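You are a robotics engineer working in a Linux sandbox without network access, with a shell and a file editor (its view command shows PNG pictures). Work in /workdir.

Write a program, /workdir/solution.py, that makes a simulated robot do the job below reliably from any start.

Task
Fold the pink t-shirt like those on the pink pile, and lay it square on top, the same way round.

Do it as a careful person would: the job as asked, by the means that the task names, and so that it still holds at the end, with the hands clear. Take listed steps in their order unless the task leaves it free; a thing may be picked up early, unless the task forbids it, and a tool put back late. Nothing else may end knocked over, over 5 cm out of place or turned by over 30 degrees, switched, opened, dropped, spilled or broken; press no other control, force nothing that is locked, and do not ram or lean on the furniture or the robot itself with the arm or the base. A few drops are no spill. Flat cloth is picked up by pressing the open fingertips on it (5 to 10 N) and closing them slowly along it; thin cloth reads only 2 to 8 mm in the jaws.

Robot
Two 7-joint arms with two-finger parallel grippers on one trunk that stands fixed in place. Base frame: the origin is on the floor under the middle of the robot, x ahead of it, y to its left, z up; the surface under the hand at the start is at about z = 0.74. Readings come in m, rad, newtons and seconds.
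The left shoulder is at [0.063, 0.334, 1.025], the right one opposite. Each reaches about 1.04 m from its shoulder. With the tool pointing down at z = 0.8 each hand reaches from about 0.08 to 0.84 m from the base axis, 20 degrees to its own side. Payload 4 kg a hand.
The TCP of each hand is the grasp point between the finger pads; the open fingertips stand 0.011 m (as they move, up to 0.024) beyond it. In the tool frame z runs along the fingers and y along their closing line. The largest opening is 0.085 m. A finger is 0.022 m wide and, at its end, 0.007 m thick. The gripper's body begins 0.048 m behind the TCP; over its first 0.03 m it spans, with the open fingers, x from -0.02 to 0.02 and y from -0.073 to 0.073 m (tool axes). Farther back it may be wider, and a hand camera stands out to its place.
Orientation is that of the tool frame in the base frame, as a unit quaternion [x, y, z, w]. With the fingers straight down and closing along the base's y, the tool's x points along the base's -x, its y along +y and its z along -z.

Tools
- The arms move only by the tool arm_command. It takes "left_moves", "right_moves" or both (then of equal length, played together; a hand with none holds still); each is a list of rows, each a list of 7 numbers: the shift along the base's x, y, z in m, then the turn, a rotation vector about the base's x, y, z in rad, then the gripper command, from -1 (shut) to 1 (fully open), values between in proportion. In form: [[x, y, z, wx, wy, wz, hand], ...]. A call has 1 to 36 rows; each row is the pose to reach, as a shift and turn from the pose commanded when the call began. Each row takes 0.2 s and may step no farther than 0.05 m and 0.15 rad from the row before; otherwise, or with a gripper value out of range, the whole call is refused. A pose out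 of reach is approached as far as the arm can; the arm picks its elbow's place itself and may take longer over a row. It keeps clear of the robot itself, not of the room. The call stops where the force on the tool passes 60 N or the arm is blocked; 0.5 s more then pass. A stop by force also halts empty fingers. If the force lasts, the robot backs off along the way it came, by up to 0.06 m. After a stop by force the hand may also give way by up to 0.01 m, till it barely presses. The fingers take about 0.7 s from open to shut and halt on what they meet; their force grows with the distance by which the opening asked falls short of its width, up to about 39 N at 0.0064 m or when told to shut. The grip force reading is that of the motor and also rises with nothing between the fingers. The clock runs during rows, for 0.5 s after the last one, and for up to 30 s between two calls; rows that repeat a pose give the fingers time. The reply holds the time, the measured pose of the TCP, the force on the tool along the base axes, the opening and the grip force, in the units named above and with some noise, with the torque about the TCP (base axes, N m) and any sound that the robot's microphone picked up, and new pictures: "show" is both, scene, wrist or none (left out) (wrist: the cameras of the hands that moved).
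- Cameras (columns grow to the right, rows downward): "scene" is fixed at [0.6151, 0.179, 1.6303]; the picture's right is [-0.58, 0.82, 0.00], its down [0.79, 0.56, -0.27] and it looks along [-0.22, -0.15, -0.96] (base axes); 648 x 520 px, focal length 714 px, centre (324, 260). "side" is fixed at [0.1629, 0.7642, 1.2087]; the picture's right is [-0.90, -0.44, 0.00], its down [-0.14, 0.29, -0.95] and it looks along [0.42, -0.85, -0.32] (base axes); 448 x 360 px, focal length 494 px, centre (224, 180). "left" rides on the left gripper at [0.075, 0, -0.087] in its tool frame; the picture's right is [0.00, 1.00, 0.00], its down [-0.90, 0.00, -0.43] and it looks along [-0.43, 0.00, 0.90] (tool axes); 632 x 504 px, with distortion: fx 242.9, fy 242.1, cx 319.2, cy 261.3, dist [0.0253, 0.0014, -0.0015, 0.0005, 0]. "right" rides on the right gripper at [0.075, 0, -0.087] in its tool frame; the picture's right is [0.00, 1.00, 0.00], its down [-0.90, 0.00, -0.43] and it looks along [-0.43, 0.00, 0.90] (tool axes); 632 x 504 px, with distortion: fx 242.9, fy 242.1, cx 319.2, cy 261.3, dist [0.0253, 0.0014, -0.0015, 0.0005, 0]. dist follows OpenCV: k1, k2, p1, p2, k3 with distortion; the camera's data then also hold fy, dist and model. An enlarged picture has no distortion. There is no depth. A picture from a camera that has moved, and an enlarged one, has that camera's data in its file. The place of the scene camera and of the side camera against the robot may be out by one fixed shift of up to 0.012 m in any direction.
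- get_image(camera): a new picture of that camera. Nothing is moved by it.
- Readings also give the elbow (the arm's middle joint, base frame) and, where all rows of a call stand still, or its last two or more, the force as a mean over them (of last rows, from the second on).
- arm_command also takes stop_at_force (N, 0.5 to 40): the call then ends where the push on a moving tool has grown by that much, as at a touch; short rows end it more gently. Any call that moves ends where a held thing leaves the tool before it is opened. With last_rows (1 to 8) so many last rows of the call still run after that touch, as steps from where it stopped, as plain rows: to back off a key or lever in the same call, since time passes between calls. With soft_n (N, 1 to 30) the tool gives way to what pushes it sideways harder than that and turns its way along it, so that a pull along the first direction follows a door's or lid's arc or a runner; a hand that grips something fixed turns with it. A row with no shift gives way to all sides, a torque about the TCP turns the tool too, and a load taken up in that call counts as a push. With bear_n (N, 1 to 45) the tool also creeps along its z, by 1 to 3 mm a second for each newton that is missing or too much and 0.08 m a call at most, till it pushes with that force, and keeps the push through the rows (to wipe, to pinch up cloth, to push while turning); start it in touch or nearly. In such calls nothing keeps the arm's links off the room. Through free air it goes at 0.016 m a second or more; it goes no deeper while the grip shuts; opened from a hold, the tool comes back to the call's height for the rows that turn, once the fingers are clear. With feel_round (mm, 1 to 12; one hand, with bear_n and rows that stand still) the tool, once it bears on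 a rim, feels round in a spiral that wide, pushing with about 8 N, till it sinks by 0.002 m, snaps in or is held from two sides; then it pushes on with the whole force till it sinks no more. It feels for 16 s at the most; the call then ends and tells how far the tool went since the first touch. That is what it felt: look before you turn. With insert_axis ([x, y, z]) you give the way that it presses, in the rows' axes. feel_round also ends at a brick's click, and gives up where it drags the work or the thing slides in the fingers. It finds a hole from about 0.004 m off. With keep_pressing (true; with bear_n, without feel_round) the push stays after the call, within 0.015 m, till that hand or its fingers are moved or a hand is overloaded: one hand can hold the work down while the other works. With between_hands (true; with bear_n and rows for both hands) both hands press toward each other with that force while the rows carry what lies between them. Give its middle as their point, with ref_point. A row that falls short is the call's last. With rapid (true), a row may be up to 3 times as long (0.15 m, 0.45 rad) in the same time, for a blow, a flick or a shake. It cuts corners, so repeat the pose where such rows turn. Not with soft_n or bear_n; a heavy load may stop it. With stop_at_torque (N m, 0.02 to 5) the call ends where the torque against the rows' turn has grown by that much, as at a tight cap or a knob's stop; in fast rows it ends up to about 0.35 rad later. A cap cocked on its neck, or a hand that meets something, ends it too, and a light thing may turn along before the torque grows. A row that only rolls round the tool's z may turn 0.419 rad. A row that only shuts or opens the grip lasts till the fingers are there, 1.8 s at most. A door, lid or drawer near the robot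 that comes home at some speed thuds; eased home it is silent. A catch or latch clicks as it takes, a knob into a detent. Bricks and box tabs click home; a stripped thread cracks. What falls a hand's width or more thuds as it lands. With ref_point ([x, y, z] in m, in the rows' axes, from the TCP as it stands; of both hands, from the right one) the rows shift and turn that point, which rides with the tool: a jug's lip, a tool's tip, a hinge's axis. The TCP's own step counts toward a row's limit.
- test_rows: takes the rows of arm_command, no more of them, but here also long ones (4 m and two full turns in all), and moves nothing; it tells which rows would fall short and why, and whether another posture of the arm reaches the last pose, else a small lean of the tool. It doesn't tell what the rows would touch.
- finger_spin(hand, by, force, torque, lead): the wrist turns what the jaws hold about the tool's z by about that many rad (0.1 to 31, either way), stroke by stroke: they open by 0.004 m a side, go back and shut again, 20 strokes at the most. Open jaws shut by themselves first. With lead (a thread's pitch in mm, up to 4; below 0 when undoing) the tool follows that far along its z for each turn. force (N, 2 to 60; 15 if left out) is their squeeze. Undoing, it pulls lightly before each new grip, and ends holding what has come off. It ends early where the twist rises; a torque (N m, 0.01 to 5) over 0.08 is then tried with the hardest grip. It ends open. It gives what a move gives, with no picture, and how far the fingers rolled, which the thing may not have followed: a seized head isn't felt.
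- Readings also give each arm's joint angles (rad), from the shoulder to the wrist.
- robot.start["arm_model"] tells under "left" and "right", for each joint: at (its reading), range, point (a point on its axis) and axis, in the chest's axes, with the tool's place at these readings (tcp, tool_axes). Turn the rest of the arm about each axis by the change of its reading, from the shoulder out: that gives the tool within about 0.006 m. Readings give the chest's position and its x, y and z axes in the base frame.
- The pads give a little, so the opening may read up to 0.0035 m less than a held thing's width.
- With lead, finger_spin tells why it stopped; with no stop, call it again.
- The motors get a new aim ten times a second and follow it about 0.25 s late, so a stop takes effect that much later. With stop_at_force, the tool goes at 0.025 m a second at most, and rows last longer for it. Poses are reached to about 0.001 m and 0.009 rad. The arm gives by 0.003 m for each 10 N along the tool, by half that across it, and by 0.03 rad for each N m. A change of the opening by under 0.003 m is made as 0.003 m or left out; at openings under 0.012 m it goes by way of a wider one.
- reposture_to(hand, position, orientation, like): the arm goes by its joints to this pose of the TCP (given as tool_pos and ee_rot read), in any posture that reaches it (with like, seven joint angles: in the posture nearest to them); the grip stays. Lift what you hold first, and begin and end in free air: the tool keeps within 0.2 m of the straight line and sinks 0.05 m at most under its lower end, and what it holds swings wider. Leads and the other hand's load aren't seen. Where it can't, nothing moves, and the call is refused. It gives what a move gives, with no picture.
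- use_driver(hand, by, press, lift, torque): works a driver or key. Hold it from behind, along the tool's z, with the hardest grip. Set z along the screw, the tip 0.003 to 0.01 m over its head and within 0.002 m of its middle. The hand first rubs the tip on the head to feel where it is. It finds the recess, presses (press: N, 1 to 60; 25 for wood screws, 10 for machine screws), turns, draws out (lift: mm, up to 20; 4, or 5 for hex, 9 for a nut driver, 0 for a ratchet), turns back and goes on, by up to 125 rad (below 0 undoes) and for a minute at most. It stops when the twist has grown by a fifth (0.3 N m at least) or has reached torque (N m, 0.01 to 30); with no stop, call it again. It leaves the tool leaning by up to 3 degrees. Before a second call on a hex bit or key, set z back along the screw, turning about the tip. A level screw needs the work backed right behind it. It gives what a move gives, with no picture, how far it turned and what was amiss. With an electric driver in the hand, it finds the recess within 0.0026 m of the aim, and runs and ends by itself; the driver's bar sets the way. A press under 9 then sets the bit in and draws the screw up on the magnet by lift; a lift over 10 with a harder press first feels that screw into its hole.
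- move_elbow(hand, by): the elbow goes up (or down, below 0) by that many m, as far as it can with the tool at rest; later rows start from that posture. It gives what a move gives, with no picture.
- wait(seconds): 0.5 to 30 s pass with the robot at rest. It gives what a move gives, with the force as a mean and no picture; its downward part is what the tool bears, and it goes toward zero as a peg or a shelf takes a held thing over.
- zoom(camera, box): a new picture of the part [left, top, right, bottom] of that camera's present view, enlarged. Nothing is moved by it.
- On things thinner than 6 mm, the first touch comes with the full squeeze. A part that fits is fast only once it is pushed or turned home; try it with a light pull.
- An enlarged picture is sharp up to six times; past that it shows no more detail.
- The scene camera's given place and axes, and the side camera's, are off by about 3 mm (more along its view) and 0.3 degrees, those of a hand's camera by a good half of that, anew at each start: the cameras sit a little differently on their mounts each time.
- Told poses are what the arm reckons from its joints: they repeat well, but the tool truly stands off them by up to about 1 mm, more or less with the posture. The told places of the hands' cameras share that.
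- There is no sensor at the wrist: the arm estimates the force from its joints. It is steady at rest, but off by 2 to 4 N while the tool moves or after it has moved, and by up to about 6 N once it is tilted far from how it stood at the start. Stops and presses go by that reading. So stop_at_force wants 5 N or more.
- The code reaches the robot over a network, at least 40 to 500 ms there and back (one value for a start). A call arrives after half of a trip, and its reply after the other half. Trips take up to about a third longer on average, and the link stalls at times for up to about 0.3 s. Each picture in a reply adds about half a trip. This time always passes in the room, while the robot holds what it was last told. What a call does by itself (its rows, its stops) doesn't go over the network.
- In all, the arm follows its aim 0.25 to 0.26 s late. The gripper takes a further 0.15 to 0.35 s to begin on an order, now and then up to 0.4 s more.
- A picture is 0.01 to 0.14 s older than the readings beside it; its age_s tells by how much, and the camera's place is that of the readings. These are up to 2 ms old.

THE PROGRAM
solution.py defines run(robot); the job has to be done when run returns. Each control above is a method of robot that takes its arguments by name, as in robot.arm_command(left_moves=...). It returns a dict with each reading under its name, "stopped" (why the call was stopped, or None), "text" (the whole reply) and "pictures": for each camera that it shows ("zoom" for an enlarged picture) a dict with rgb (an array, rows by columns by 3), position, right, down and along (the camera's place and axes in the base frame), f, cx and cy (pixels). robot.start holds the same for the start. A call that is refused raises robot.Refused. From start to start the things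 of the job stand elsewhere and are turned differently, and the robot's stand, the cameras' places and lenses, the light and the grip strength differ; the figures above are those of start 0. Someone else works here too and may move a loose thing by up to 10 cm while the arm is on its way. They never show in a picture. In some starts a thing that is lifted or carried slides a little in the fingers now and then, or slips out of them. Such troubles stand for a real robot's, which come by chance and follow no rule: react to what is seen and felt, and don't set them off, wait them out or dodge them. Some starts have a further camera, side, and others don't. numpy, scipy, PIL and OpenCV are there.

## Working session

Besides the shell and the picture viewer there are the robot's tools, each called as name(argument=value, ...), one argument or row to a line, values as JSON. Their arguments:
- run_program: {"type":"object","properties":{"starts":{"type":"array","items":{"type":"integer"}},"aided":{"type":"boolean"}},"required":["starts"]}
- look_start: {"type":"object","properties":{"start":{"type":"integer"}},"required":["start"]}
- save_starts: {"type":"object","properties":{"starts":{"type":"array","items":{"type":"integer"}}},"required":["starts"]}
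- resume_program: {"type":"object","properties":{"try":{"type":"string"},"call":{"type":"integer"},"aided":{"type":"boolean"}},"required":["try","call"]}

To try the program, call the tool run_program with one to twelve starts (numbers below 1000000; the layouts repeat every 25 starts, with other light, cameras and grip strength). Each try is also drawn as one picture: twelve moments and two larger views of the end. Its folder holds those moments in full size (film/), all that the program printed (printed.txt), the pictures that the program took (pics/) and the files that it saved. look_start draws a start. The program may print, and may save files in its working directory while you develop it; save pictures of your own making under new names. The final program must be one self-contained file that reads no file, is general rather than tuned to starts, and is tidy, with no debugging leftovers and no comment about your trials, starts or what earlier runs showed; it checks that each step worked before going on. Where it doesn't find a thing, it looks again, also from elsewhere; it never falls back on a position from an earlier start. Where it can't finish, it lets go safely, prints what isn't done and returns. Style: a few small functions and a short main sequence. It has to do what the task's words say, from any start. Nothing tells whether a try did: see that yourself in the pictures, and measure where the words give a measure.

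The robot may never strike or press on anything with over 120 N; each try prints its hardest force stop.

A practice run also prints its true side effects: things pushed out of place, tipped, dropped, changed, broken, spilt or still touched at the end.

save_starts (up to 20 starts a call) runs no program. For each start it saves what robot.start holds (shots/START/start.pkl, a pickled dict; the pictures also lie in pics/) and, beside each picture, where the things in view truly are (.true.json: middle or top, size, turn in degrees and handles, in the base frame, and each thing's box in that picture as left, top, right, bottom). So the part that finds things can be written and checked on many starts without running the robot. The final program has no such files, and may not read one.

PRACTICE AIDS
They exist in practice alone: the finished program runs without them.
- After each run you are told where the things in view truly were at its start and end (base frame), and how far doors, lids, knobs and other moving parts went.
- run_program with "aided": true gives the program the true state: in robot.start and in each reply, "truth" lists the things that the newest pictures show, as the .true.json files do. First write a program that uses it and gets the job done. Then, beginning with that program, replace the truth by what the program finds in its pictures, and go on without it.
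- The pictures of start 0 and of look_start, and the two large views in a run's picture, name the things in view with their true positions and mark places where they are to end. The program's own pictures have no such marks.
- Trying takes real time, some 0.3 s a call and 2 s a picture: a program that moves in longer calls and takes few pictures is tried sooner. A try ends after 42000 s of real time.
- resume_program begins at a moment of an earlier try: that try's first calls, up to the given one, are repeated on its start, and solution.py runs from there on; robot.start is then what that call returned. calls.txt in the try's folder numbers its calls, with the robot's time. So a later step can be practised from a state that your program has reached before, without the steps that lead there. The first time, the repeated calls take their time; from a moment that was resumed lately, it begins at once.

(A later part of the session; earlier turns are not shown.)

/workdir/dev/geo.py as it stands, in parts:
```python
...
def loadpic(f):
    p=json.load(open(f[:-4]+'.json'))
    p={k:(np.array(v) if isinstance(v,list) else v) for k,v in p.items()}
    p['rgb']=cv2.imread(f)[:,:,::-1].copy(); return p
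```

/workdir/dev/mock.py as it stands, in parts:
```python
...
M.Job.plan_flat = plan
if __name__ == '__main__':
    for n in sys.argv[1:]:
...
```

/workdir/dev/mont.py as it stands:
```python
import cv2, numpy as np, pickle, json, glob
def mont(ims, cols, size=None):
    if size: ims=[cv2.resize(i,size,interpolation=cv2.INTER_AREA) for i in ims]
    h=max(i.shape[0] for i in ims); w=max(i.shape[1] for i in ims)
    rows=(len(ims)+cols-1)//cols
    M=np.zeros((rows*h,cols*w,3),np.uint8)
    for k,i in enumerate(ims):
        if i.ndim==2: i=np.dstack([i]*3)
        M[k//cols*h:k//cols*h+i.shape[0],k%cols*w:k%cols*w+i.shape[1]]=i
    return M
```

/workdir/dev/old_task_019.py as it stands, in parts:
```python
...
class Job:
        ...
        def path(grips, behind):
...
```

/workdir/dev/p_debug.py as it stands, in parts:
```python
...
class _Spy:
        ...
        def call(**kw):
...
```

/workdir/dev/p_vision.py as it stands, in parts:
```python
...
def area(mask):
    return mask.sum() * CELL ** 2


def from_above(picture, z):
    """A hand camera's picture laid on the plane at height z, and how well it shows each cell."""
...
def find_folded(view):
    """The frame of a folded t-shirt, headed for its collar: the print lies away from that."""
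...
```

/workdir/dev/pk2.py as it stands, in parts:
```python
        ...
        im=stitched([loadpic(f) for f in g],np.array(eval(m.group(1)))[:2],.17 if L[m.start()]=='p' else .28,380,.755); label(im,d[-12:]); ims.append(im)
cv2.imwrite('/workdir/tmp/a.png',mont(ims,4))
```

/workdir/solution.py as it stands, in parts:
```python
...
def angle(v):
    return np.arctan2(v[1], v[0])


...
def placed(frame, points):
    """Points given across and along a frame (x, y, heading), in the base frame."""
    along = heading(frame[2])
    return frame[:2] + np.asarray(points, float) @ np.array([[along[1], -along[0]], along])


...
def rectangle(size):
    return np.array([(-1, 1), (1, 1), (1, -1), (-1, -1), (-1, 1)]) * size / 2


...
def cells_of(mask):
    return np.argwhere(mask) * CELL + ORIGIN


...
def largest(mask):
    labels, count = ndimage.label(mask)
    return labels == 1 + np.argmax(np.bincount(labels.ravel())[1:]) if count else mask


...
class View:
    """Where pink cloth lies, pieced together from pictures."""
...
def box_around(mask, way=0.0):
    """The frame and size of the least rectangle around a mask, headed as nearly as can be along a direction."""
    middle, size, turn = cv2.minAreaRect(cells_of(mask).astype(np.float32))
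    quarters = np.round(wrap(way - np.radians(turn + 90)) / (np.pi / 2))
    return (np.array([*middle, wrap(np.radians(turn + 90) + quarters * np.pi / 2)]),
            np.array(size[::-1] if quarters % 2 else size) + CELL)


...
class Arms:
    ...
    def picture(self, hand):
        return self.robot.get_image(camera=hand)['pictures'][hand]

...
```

run_program(
  starts=[502,504,518,521,503,516,509,500,508,511,520,523],
  aided=false,
)

```text
start 502: the program ran to its end; ended at 329 s after 106 calls; force stops 0; side effects: none; picture: runs/026_start502/film.png
truly, at the start (base frame, m): pink t-shirt middle [0.589, 0.007, 0.766], its own corners (two of the hem, then the upper outer ends) [[0.542, 0.022, 0.742], [0.597, -0.005, 0.767], [0.489, 0.083, 0.742], [0.571, -0.079, 0.741]], the middle of its top edge [0.655, 0.115, 0.743], 20% lying open; folded pink t-shirt middle [0.613, -0.384, 0.771], turned -69.0 degrees; folded pink t-shirt middle [0.621, -0.372, 0.75], turned -72.0 degrees
truly, at the end (base frame, m): pink t-shirt middle [0.615, -0.392, 0.795], its own corners (two of the hem, then the upper outer ends) [[0.714, -0.312, 0.785], [0.75, -0.398, 0.787], [0.647, -0.324, 0.791], [0.643, -0.421, 0.794]], the middle of its top edge [0.723, -0.352, 0.787], 25% lying open
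The t-shirt lies folded on the pile.

start 504: the program ran to its end; ended at 920 s after 389 calls; force stops 0; side effects: none; picture: runs/026_start504/film.png
truly, at the start (base frame, m): pink t-shirt middle [0.528, -0.504, 0.766], its own corners (two of the hem, then the upper outer ends) [[0.483, -0.483, 0.742], [0.535, -0.517, 0.767], [0.438, -0.416, 0.742], [0.499, -0.587, 0.741]], the middle of its top edge [0.607, -0.406, 0.743], 20% lying open
truly, at the end (base frame, m): pink t-shirt middle [0.586, -0.786, 0.794], its own corners (two of the hem, then the upper outer ends) [[0.698, -0.731, 0.801], [0.718, -0.848, 0.782], [0.603, -0.723, 0.792], [0.628, -0.84, 0.799]], the middle of its top edge [0.701, -0.784, 0.792], 26% lying open; thermometer box middle [0.52, 0.66, 0.749], turned 4.0 degrees; folded pink t-shirt middle [0.58, -0.782, 0.771], turned -84.0 degrees; white mailer right inner wall middle [0.492, 0.796, 0.741], turned to 0.0 degrees (shut 90.0, open 0.0); white mailer right wall top middle [0.492, 0.83, 0.741], turned to 0.0 degrees (shut 90.0, open 0.0); folded pink t-shirt middle [0.601, -0.78, 0.75], turned -86.0 degrees; white mailer right outer wall middle [0.492, 0.865, 0.741], turned to 0.0 degrees (shut 90.0, open 0.0)
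truly, parts that move: white mailer right inner wall turns from 90 (shut) to 0 (open) degrees: 0 at the start, 0 to 0 on the way, 0 at the end; white mailer right wall top turns from 90 (shut) to 0 (open) degrees: 0 at the start, 0 to 0 on the way, 0 at the end; white mailer right front ear turns from 90 (shut) to 0 (open) degrees: -0 at the start, -0 to -0 on the way, -0 at the end; white mailer right outer wall turns from 90 (shut) to 0 (open) degrees: 0 at the start, 0 to 0 on the way, 0 at the end
Setback: the hem sticks out beyond the collar
The t-shirt lies folded on the pile.

start 518: the program ran to its end; ended at 1307 s after 551 calls; force stops 0; side effects: none; picture: runs/026_start518/film.png
truly, at the start (base frame, m): pink t-shirt middle [0.553, -0.216, 0.766], its own corners (two of the hem, then the upper outer ends) [[0.506, -0.2, 0.742], [0.561, -0.229, 0.767], [0.455, -0.137, 0.742], [0.533, -0.301, 0.741]], the middle of its top edge [0.622, -0.11, 0.743], 20% lying open; folded pink t-shirt middle [0.649, -0.594, 0.771], turned -108.0 degrees; folded pink t-shirt middle [0.659, -0.593, 0.75], turned -111.0 degrees
truly, at the end (base frame, m): pink t-shirt middle [0.593, -0.581, 0.795], its own corners (two of the hem, then the upper outer ends) [[0.712, -0.653, 0.791], [0.642, -0.714, 0.792], [0.657, -0.545, 0.791], [0.59, -0.605, 0.791]], the middle of its top edge [0.688, -0.646, 0.794], 26% lying open; folded pink t-shirt middle [0.608, -0.584, 0.771], turned -129.0 degrees; folded pink t-shirt middle [0.611, -0.583, 0.75], turned -128.0 degrees
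Setback: the t-shirt sticks out over the pile
Setback: the collar is not in the middle
The t-shirt lies folded on the pile.

start 521: the program ran to its end; ended at 328 s after 137 calls; force stops 0; side effects: none; picture: runs/026_start521/film.png
truly, at the start (base frame, m): pink t-shirt middle [0.435, -0.467, 0.766], its own corners (two of the hem, then the upper outer ends) [[0.39, -0.447, 0.742], [0.442, -0.481, 0.767], [0.345, -0.379, 0.742], [0.406, -0.55, 0.741]], the middle of its top edge [0.514, -0.369, 0.743], 20% lying open; folded pink t-shirt middle [0.4, -0.796, 0.771], turned -81.0 degrees; folded pink t-shirt middle [0.412, -0.784, 0.75], turned -84.0 degrees
truly, at the end (base frame, m): pink t-shirt middle [0.398, -0.808, 0.795], its own corners (two of the hem, then the upper outer ends) [[0.505, -0.731, 0.785], [0.523, -0.843, 0.788], [0.422, -0.757, 0.798], [0.439, -0.844, 0.794]], the middle of its top edge [0.514, -0.787, 0.785], 27% lying open; thermometer box middle [0.37, 0.71, 0.749], turned 4.0 degrees; folded pink t-shirt middle [0.397, -0.8, 0.771], turned -79.0 degrees; folded pink t-shirt middle [0.408, -0.794, 0.75], turned -81.0 degrees; white mailer right inner wall middle [0.342, 0.846, 0.741], turned to 0.0 degrees (shut 90.0, open 0.0)
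truly, parts that move: white mailer right inner wall turns from 90 (shut) to 0 (open) degrees: 0 at the start, 0 to 0 on the way, 0 at the end
The t-shirt lies folded on the pile.

start 503: the program ran to its end; ended at 282 s after 116 calls; force stops 0; side effects: none; picture: runs/026_start503/film.png
truly, at the start (base frame, m): pink t-shirt middle [0.362, -0.131, 0.766], its own corners (two of the hem, then the upper outer ends) [[0.314, -0.12, 0.742], [0.372, -0.143, 0.767], [0.256, -0.063, 0.742], [0.351, -0.218, 0.741]], the middle of its top edge [0.419, -0.019, 0.743], 20% lying open; folded pink t-shirt middle [0.437, -0.472, 0.771], turned -91.0 degrees; folded pink t-shirt middle [0.446, -0.469, 0.75], turned -94.0 degrees
truly, at the end (base frame, m): pink t-shirt middle [0.422, -0.47, 0.795], its own corners (two of the hem, then the upper outer ends) [[0.553, -0.403, 0.789], [0.541, -0.524, 0.79], [0.466, -0.417, 0.793], [0.457, -0.478, 0.791]], the middle of its top edge [0.533, -0.483, 0.786], 25% lying open; folded pink t-shirt middle [0.413, -0.466, 0.771], turned -90.0 degrees; folded pink t-shirt middle [0.432, -0.463, 0.75], turned -91.0 degrees
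The t-shirt lies folded on the pile.

start 516: the program ran to its end; ended at 324 s after 129 calls; force stops 0; side effects: none; picture: runs/026_start516/film.png
truly, at the start (base frame, m): pink t-shirt middle [0.493, 0.054, 0.766], its own corners (two of the hem, then the upper outer ends) [[0.443, 0.055, 0.742], [0.504, 0.044, 0.767], [0.376, 0.1, 0.742], [0.499, -0.034, 0.741]], the middle of its top edge [0.527, 0.175, 0.743], 20% lying open; folded pink t-shirt middle [0.533, -0.358, 0.771], turned -69.0 degrees; folded pink t-shirt middle [0.542, -0.346, 0.75], turned -71.0 degrees
truly, at the end (base frame, m): pink t-shirt middle [0.531, -0.356, 0.794], its own corners (two of the hem, then the upper outer ends) [[0.628, -0.271, 0.784], [0.679, -0.371, 0.784], [0.557, -0.298, 0.79], [0.562, -0.399, 0.794]], the middle of its top edge [0.636, -0.326, 0.789], 27% lying open; folded pink t-shirt middle [0.531, -0.358, 0.771], turned -68.0 degrees
The t-shirt lies folded on the pile.

start 509: the program ran to its end; ended at 608 s after 253 calls; force stops 0; side effects: none; picture: runs/026_start509/film.png
truly, at the start (base frame, m): pink t-shirt middle [0.489, 0.052, 0.766], its own corners (two of the hem, then the upper outer ends) [[0.456, 0.09, 0.742], [0.489, 0.037, 0.767], [0.443, 0.17, 0.742], [0.428, -0.011, 0.741]], the middle of its top edge [0.601, 0.109, 0.743], 20% lying open; folded pink t-shirt middle [0.5, -0.332, 0.771], turned -81.0 degrees; folded pink t-shirt middle [0.511, -0.32, 0.75], turned -83.0 degrees
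truly, at the end (base frame, m): pink t-shirt middle [0.496, -0.337, 0.797], its own corners (two of the hem, then the upper outer ends) [[0.614, -0.281, 0.791], [0.622, -0.37, 0.791], [0.517, -0.294, 0.79], [0.565, -0.331, 0.806]], the middle of its top edge [0.605, -0.333, 0.79], 25% lying open; folded pink t-shirt middle [0.5, -0.332, 0.771], turned -81.0 degrees
Setback: the collar is not in the middle
The t-shirt lies folded on the pile.

start 500: the program ran to its end; ended at 294 s after 118 calls; force stops 0; side effects: none; picture: runs/026_start500/film.png
truly, at the start (base frame, m): pink t-shirt middle [0.614, 0.156, 0.766], its own corners (two of the hem, then the upper outer ends) [[0.564, 0.162, 0.742], [0.624, 0.145, 0.767], [0.502, 0.214, 0.742], [0.61, 0.068, 0.741]], the middle of its top edge [0.661, 0.273, 0.743], 20% lying open; folded pink t-shirt middle [0.54, -0.286, 0.771], turned -95.0 degrees; folded pink t-shirt middle [0.549, -0.287, 0.75], turned -98.0 degrees
truly, at the end (base frame, m): pink t-shirt middle [0.533, -0.281, 0.795], its own corners (two of the hem, then the upper outer ends) [[0.659, -0.26, 0.787], [0.65, -0.333, 0.791], [0.583, -0.218, 0.793], [0.547, -0.303, 0.795]], the middle of its top edge [0.656, -0.284, 0.79], 24% lying open
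The t-shirt lies folded on the pile.

start 508: the program ran to its end; ended at 291 s after 108 calls; force stops 0; side effects: none; picture: runs/026_start508/film.png
truly, at the start (base frame, m): pink t-shirt middle [0.595, 0.001, 0.766], its own corners (two of the hem, then the upper outer ends) [[0.561, 0.037, 0.742], [0.596, -0.014, 0.767], [0.546, 0.116, 0.742], [0.537, -0.065, 0.741]], the middle of its top edge [0.706, 0.061, 0.743], 20% lying open; folded pink t-shirt middle [0.635, -0.353, 0.771], turned -97.0 degrees; folded pink t-shirt middle [0.644, -0.357, 0.75], turned -100.0 degrees
truly, at the end (base frame, m): pink t-shirt middle [0.635, -0.352, 0.795], its own corners (two of the hem, then the upper outer ends) [[0.763, -0.327, 0.786], [0.747, -0.408, 0.787], [0.681, -0.325, 0.794], [0.647, -0.407, 0.795]], the middle of its top edge [0.754, -0.356, 0.789], 26% lying open
The t-shirt lies folded on the pile.

start 511: the program ran to its end; ended at 331 s after 114 calls; force stops 0; side effects: none; picture: runs/026_start511/film.png
truly, at the start (base frame, m): pink t-shirt middle [0.39, 0.095, 0.766], its own corners (two of the hem, then the upper outer ends) [[0.357, 0.133, 0.742], [0.39, 0.08, 0.767], [0.346, 0.213, 0.742], [0.328, 0.032, 0.741]], the middle of its top edge [0.503, 0.151, 0.743], 20% lying open; folded pink t-shirt middle [0.499, -0.194, 0.771], turned -102.0 degrees; folded pink t-shirt middle [0.508, -0.197, 0.75], turned -104.0 degrees
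truly, at the end (base frame, m): pink t-shirt middle [0.492, -0.191, 0.799], its own corners (two of the hem, then the upper outer ends) [[0.627, -0.169, 0.782], [0.584, -0.262, 0.789], [0.547, -0.156, 0.797], [0.51, -0.26, 0.813]], the middle of its top edge [0.604, -0.22, 0.783], 24% lying open
The t-shirt lies folded on the pile.

start 520: the program ran to its end; ended at 754 s after 272 calls; force stops 0; side effects: none; picture: runs/026_start520/film.png
truly, at the start (base frame, m): pink t-shirt middle [0.562, 0.143, 0.766], its own corners (two of the hem, then the upper outer ends) [[0.516, 0.159, 0.742], [0.57, 0.13, 0.767], [0.465, 0.223, 0.742], [0.541, 0.058, 0.741]], the middle of its top edge [0.633, 0.248, 0.743], 20% lying open; folded pink t-shirt middle [0.588, -0.23, 0.771], turned -69.0 degrees; folded pink t-shirt middle [0.596, -0.218, 0.75], turned -72.0 degrees
truly, at the end (base frame, m): pink t-shirt middle [0.584, -0.226, 0.795], its own corners (two of the hem, then the upper outer ends) [[0.685, -0.143, 0.784], [0.718, -0.229, 0.787], [0.598, -0.155, 0.791], [0.647, -0.253, 0.799]], the middle of its top edge [0.685, -0.18, 0.788], 25% lying open
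Setback: the collar is not in the middle
The t-shirt lies folded on the pile.

start 523: the program ran to its end; ended at 266 s after 109 calls; force stops 0; side effects: none; picture: runs/026_start523/film.png
truly, at the start (base frame, m): pink t-shirt middle [0.607, -0.014, 0.766], its own corners (two of the hem, then the upper outer ends) [[0.567, 0.016, 0.742], [0.61, -0.029, 0.767], [0.539, 0.092, 0.742], [0.56, -0.088, 0.741]], the middle of its top edge [0.706, 0.064, 0.743], 20% lying open; folded pink t-shirt middle [0.577, -0.283, 0.771], turned -94.0 degrees; folded pink t-shirt middle [0.586, -0.283, 0.75], turned -96.0 degrees
truly, at the end (base frame, m): pink t-shirt middle [0.565, -0.28, 0.798], its own corners (two of the hem, then the upper outer ends) [[0.695, -0.252, 0.79], [0.663, -0.314, 0.797], [0.578, -0.256, 0.79], [0.605, -0.317, 0.795]], the middle of its top edge [0.683, -0.28, 0.793], 24% lying open
The t-shirt lies folded on the pile.
```

```bash
cd /workdir && cat dev/geo.py | head -60; ls runs/026_start502 runs/026_start502/pics runs/026_start502/film; cat runs/026_start502/calls.txt | tail -5 | cut -c1-300
```

```text
import sys; sys.path.insert(0,'/workdir/dev')
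from mont import *
from base import project
def ortho(pic, x0=0.1,x1=1.2,y0=-1.1,y1=1.1,res=0.005,z=0.74):
    X,Y=np.meshgrid(np.arange(x1,x0,-res),np.arange(y1,y0,-res),indexing='ij')
    P=np.dstack([X,Y,np.full_like(X,z)])
    uv=project(pic,P).astype(np.float32)
    ok=((P-pic['position'])@pic['along'])>0.05
    im=cv2.remap(pic['rgb'],uv[...,0],uv[...,1],cv2.INTER_LINEAR)
    im[~ok]=0
    return im
def loadpic(f):
    p=json.load(open(f[:-4]+'.json'))
    p={k:(np.array(v) if isinstance(v,list) else v) for k,v in p.items()}
    p['rgb']=cv2.imread(f)[:,:,::-1].copy(); return p
runs/026_start502:
calls.txt
film
film.png
pics
printed.txt
solution.py

runs/026_start502/film:
00_0s.png
01_21s.png
02_43s.png
03_62s.png
04_78s.png
05_100s.png
06_118s.png
07_146s.png
08_179s.png
09_214s.png
10_280s.png
11_329s.png

runs/026_start502/pics:
000_left.json
000_left.png
000_right.json
000_right.png
000_scene.json
000_scene.png
000_side.json
000_side.png
002_left.json
002_left.png
003_right.json
003_right.png
006_left.json
006_left.png
007_right.json
007_right.png
010_right.json
010_right.png
013_left.json
013_left.png
023_right.json
023_right.png
037_left.json
037_left.png
039_right.json
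039_right.png
051_left.json
051_left.png
052_right.json
052_right.png
063_left.json
063_left.png
064_right.json
064_right.png
076_left.json
076_left.png
077_right.json
077_right.png
087_left.json
087_left.png
088_right.json
088_right.png
104_left.json
104_left.png
105_right.json
105_right.png
115_left.json
115_left.png
116_right.json
116_right.png
118_right.json
118_right.png
130_right.json
130_right.png
102 320.4 s arm_command
103 322.4 s arm_command
104 325.2 s arm_command
105 326.8 s arm_command
106 328.9 s arm_command
```

View /workdir/runs/026_start518/film.png

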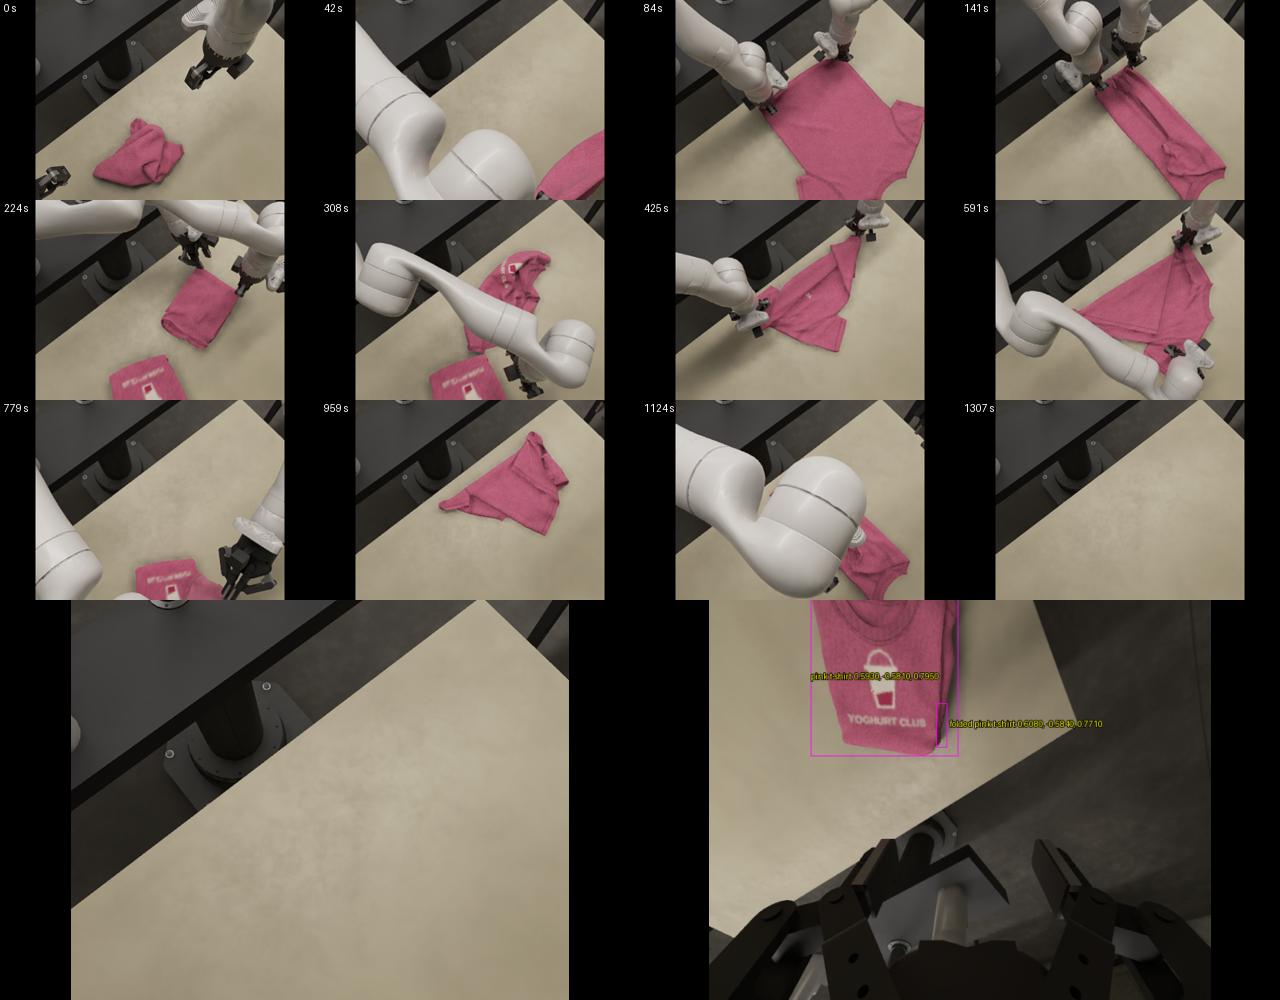

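```bash
cd /workdir && cat > dev/fin.py <<'E'
"""fin.py RUN [starts]: top views of every picture that looks at the pile with the shirt on it (final builds)."""
import sys, glob, json, importlib.util
import numpy as np, cv2
sys.path.insert(0,'/workdir/dev')
from geo import loadpic
spec=importlib.util.spec_from_file_location('S','/workdir/solution.py'); S=importlib.util.module_from_spec(spec); spec.loader.exec_module(S)
def top(picture,z,frame):
    u, v = np.meshgrid(np.arange(-0.16, 0.16, 0.001), np.arange(0.16, -0.16, -0.001))
    P = np.dstack([S.placed(frame, np.dstack([u, v])), np.full(u.shape, z)]) - picture['position']
    x, y, d = np.moveaxis(P @ np.array([picture['right'], picture['down'], picture['along']]).T, -1, 0); x, y = x / d, y / d
    k = 1 + (x * x + y * y) * picture['dist'][0]
    return cv2.remap(picture['rgb'], (picture['cx'] + picture['f'] * x * k).astype(np.float32), (picture['cy'] + picture['fy'] * y * k).astype(np.float32), cv2.INTER_CUBIC)[...,::-1].copy()
def tile(ims,n=4):
    while len(ims)%n: ims.append(np.zeros_like(ims[0]))
    return np.vstack([np.hstack(ims[i:i+n]) for i in range(0,len(ims),n)])
def show(f,label):
    p=loadpic(f); v=S.View([p],0.80)
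    m=S.largest(v.cloth)
    pr=S.cells_of(v.printed&m)
    fr,size=S.box_around(m,S.angle(S.box_around(m)[0][:2]-pr.mean(axis=0)) if len(pr) else 0)
    im=top(p,0.80,fr)
    a=(np.array([160,160])-S.FOLDED*500).astype(int); b=(np.array([160,160])+S.FOLDED*500).astype(int)
    cv2.rectangle(im,tuple(a.tolist()),tuple(b.tolist()),(0,255,0),1)
    cv2.putText(im,f'{label} {size[0]:.3f}x{size[1]:.3f}',(3,14),0,0.5,(0,255,255),1)
    return im
if __name__=='__main__':
    ims=[]
    for d in sorted(glob.glob(f'/workdir/runs/{sys.argv[1]}_start*')):
        s=d.split('start')[-1]
        if len(sys.argv)>2 and s not in sys.argv[2].split(','): continue
        fs=sorted(f for f in glob.glob(d+'/pics/*.png') if 'left' in f or 'right' in f)
        ims.append(show(fs[-1],s))
    cv2.imwrite('/workdir/tmp/a.png',tile(ims))
E
cd dev && python3 fin.py 026
```

```text
(no output)
```

View /workdir/tmp/a.png

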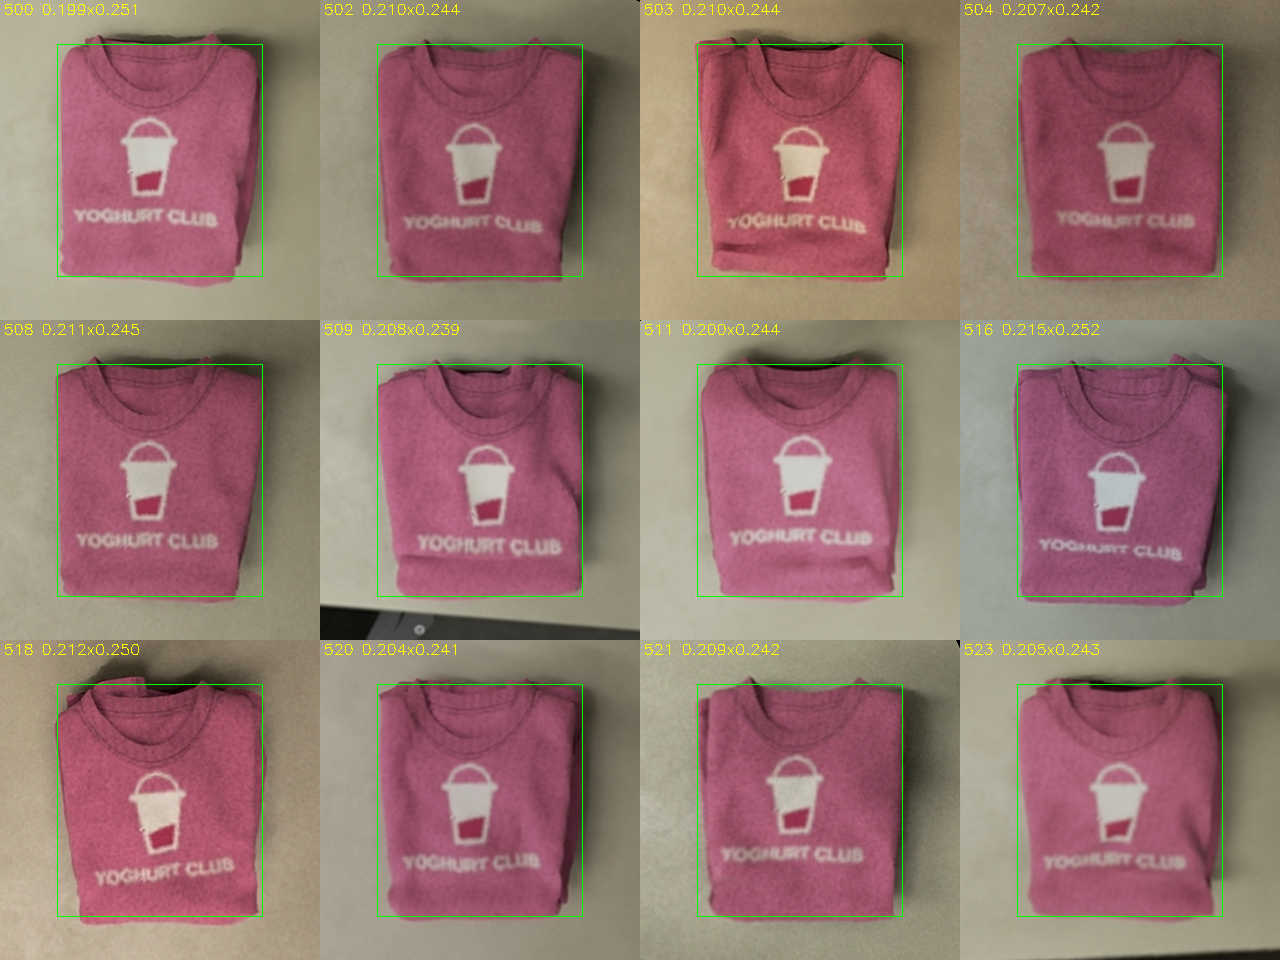

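```bash
cd /workdir/dev && cat > fin2.py <<'E'
"""fin2.py RUN starts: every close single picture of the pile, in order."""
from fin import *
ims=[]
for s in sys.argv[2].split(','):
    d=f'/workdir/runs/{sys.argv[1]}_start{s}'
    fs=sorted(f for f in glob.glob(d+'/pics/*.png') if 'left' in f or 'right' in f)
    n=[int(f.split('/')[-1].split('_')[0]) for f in fs]
    for i,f in enumerate(fs):
        if 'right' in f and n[i]>0 and not (i and 'left' in fs[i-1] and n[i]-n[i-1]<=2):
            p=loadpic(f); v=S.View([p],0.79)
            m=S.largest(v.cloth)
            if 0.04<S.area(m)<0.07 and S.area(v.printed&m)>8e-4 and p['position'][2]<1.2:
                try: fr=S.find_folded(v)
                except Exception: fr=np.zeros(3)
                print(s,n[i],np.round(fr[:2],3),round(np.degrees(fr[2])-90))
                ims.append(cv2.resize(show(f,f'{s}/{n[i]}'),(240,240),interpolation=cv2.INTER_AREA))
cv2.imwrite('/workdir/tmp/a.png',tile(ims,7))
E
python3 fin2.py 026 504,509,518,520
```

```text
504 9 [ 0.62  -0.766] -81
504 223 [ 0.62  -0.767] -81
504 229 [ 0.56  -0.477] -79
504 241 [ 0.559 -0.477] -79
504 251 [ 0.558 -0.48 ] -81
504 391 [ 0.603 -0.779] -85
504 398 [ 0.551 -0.478] -81
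504 412 [ 0.551 -0.477] -81
504 422 [ 0.548 -0.479] -81
504 434 [ 0.593 -0.786] -89
509 9 [ 0.504 -0.332] -83
509 118 [ 0.504 -0.331] -83
509 133 [ 0.502 -0.336] -88
509 271 [ 0.504 -0.332] -83
509 286 [ 0.499 -0.336] -85
509 290 [ 0.499 -0.333] -84
518 9 [ 0.65  -0.598] -108
518 100 [ 0.65  -0.598] -108
518 107 [ 0.676 -0.27 ] -108
518 120 [ 0.677 -0.27 ] -108
518 134 [ 0.675 -0.276] -112
518 139 [ 0.673 -0.28 ] -112
518 143 [ 0.675 -0.276] -111
518 168 [ 0.63  -0.594] -113
518 175 [ 0.63  -0.599] -115
518 348 [ 0.629 -0.6  ] -114
518 367 [ 0.716 -0.223] -117
518 380 [ 0.716 -0.228] -124
518 403 [ 0.61  -0.597] -124
518 409 [ 0.607 -0.6  ] -124
518 552 [ 0.609 -0.599] -125
518 570 [ 0.759 -0.229] -126
518 580 [ 0.759 -0.236] -130
518 585 [ 0.761 -0.233] -129
518 597 [ 0.589 -0.596] -136
518 603 [ 0.602 -0.585] -134
520 9 [ 0.594 -0.228] -71
520 130 [ 0.594 -0.228] -71
520 146 [ 0.587 -0.224] -69
520 293 [ 0.594 -0.228] -71
520 307 [ 0.589 -0.226] -68
520 311 [ 0.589 -0.227] -68
```

View /workdir/tmp/a.png

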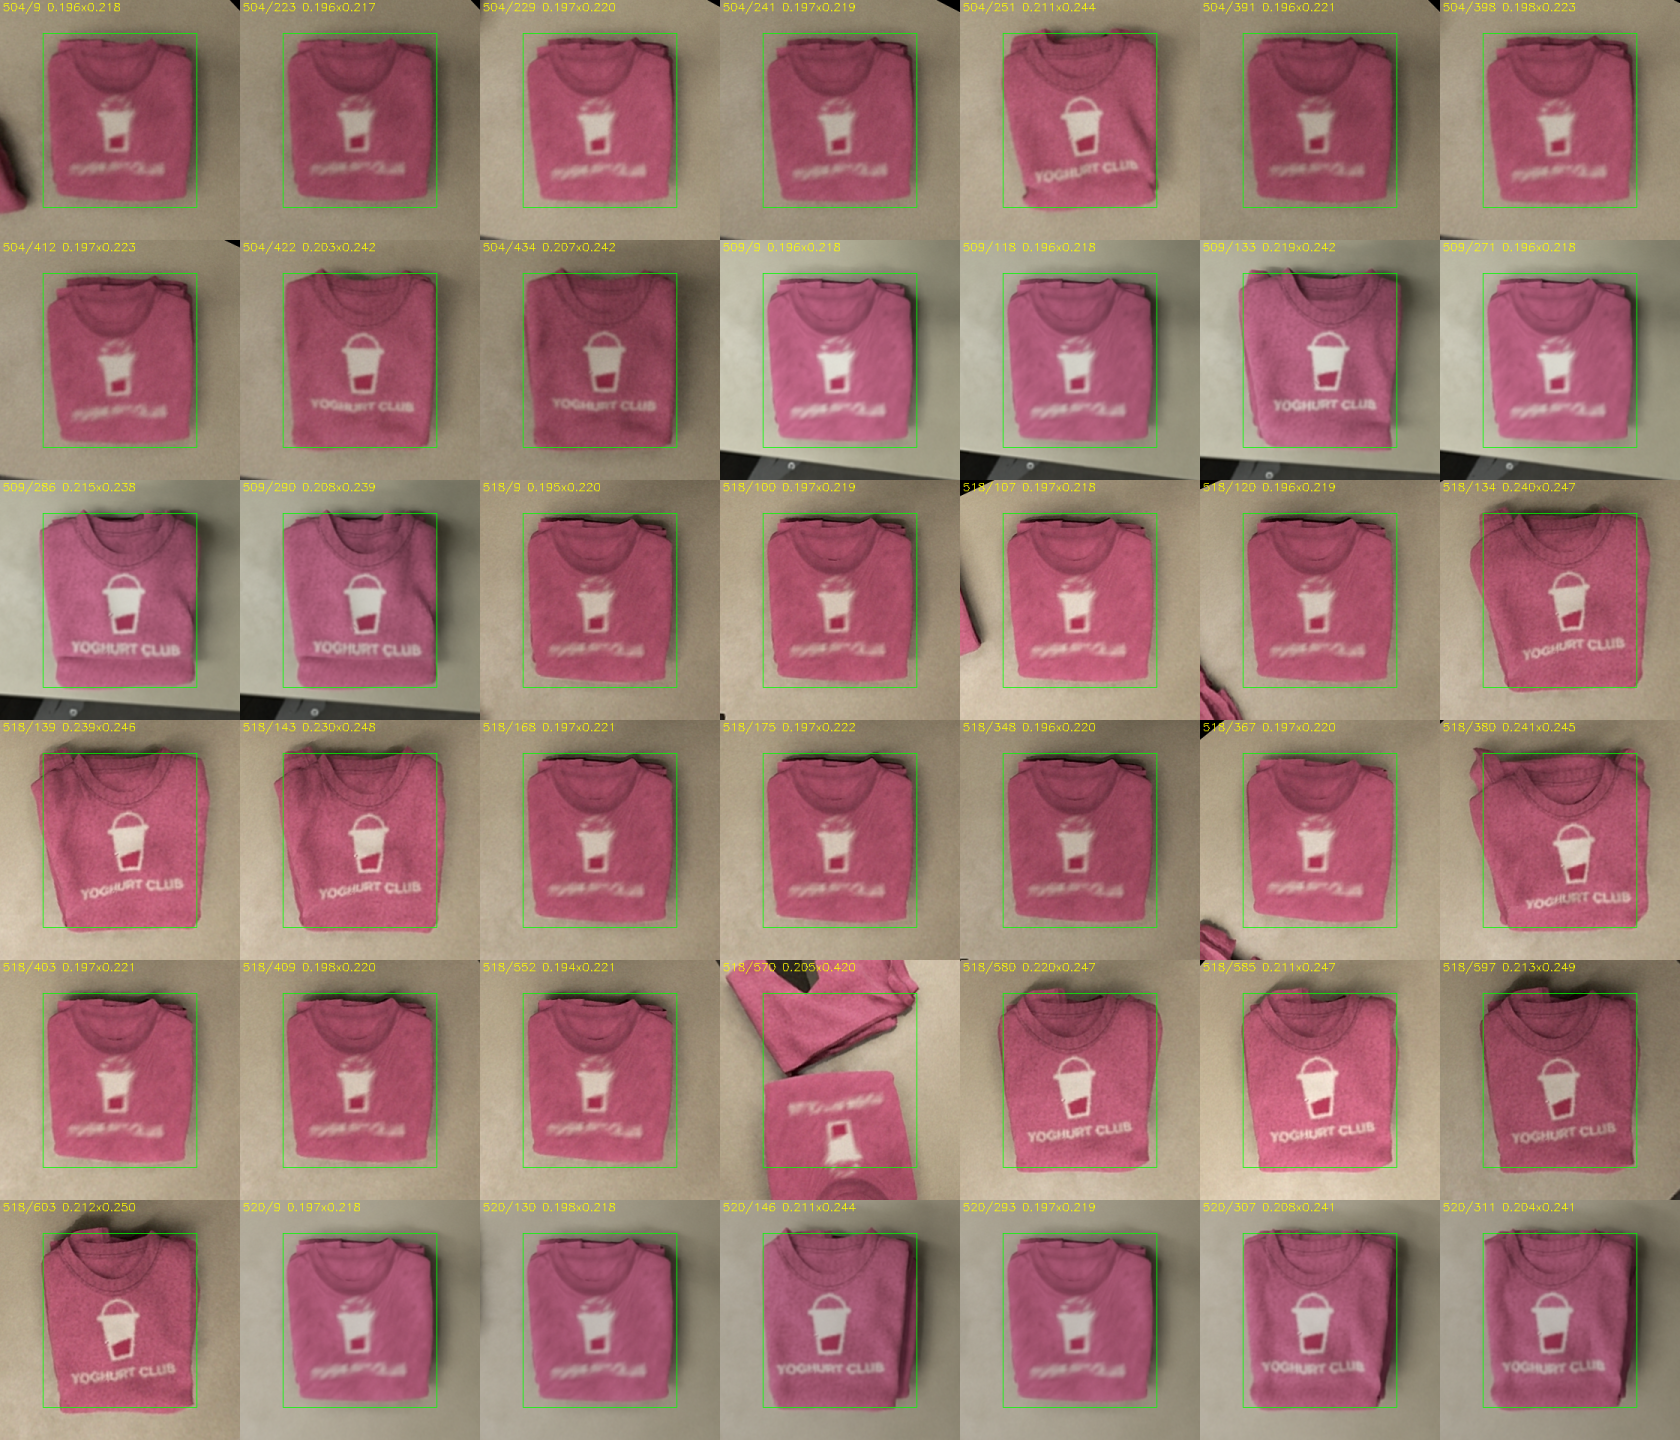

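```bash
cd /workdir; cd dev; cat > fin3.py <<'E'
"""fin3.py RUN start:call,...: the last four two-hand looks before that call."""
from fin import *
def both(fs,z):
    best=np.zeros(S.GRID); out=np.zeros(S.GRID+(3,),np.float32)
    ps=[loadpic(f) for f in fs]
    for p in ps:
        rgb,q=S.from_above(p,z); out[q>best]=rgb[q>best]; best=np.maximum(best,q)
    c=np.mean([p['position'][:2]+p['along'][:2]*0 for p in ps],axis=0)
    return out
ims=[]
for item in sys.argv[2].split(','):
    s,upto=item.split(':')
    d=f'/workdir/runs/{sys.argv[1]}_start{s}'
    fs=sorted(f for f in glob.glob(d+'/pics/*.png') if 'left' in f or 'right' in f)
    n=[int(f.split('/')[-1].split('_')[0]) for f in fs]
    pairs=[(n[i],fs[i-1:i+1]) for i,f in enumerate(fs) if 'right' in f and 0<n[i]<int(upto) and 'left' in fs[i-1] and n[i]-n[i-1]<=2]
    for k,pr in pairs[-5:]:
        im=both(pr,0.75)[::-1,::-1][110:450,330:670][...,::-1].astype(np.uint8).copy()
        cv2.putText(im,f'{s}/{k}',(3,14),0,0.5,(0,255,255),1); ims.append(im)
cv2.imwrite('/workdir/tmp/a.png',tile(ims,5))
E
python3 fin3.py 026 518:134,518:380,518:580,509:133,520:146
```

```text
(no output)
```

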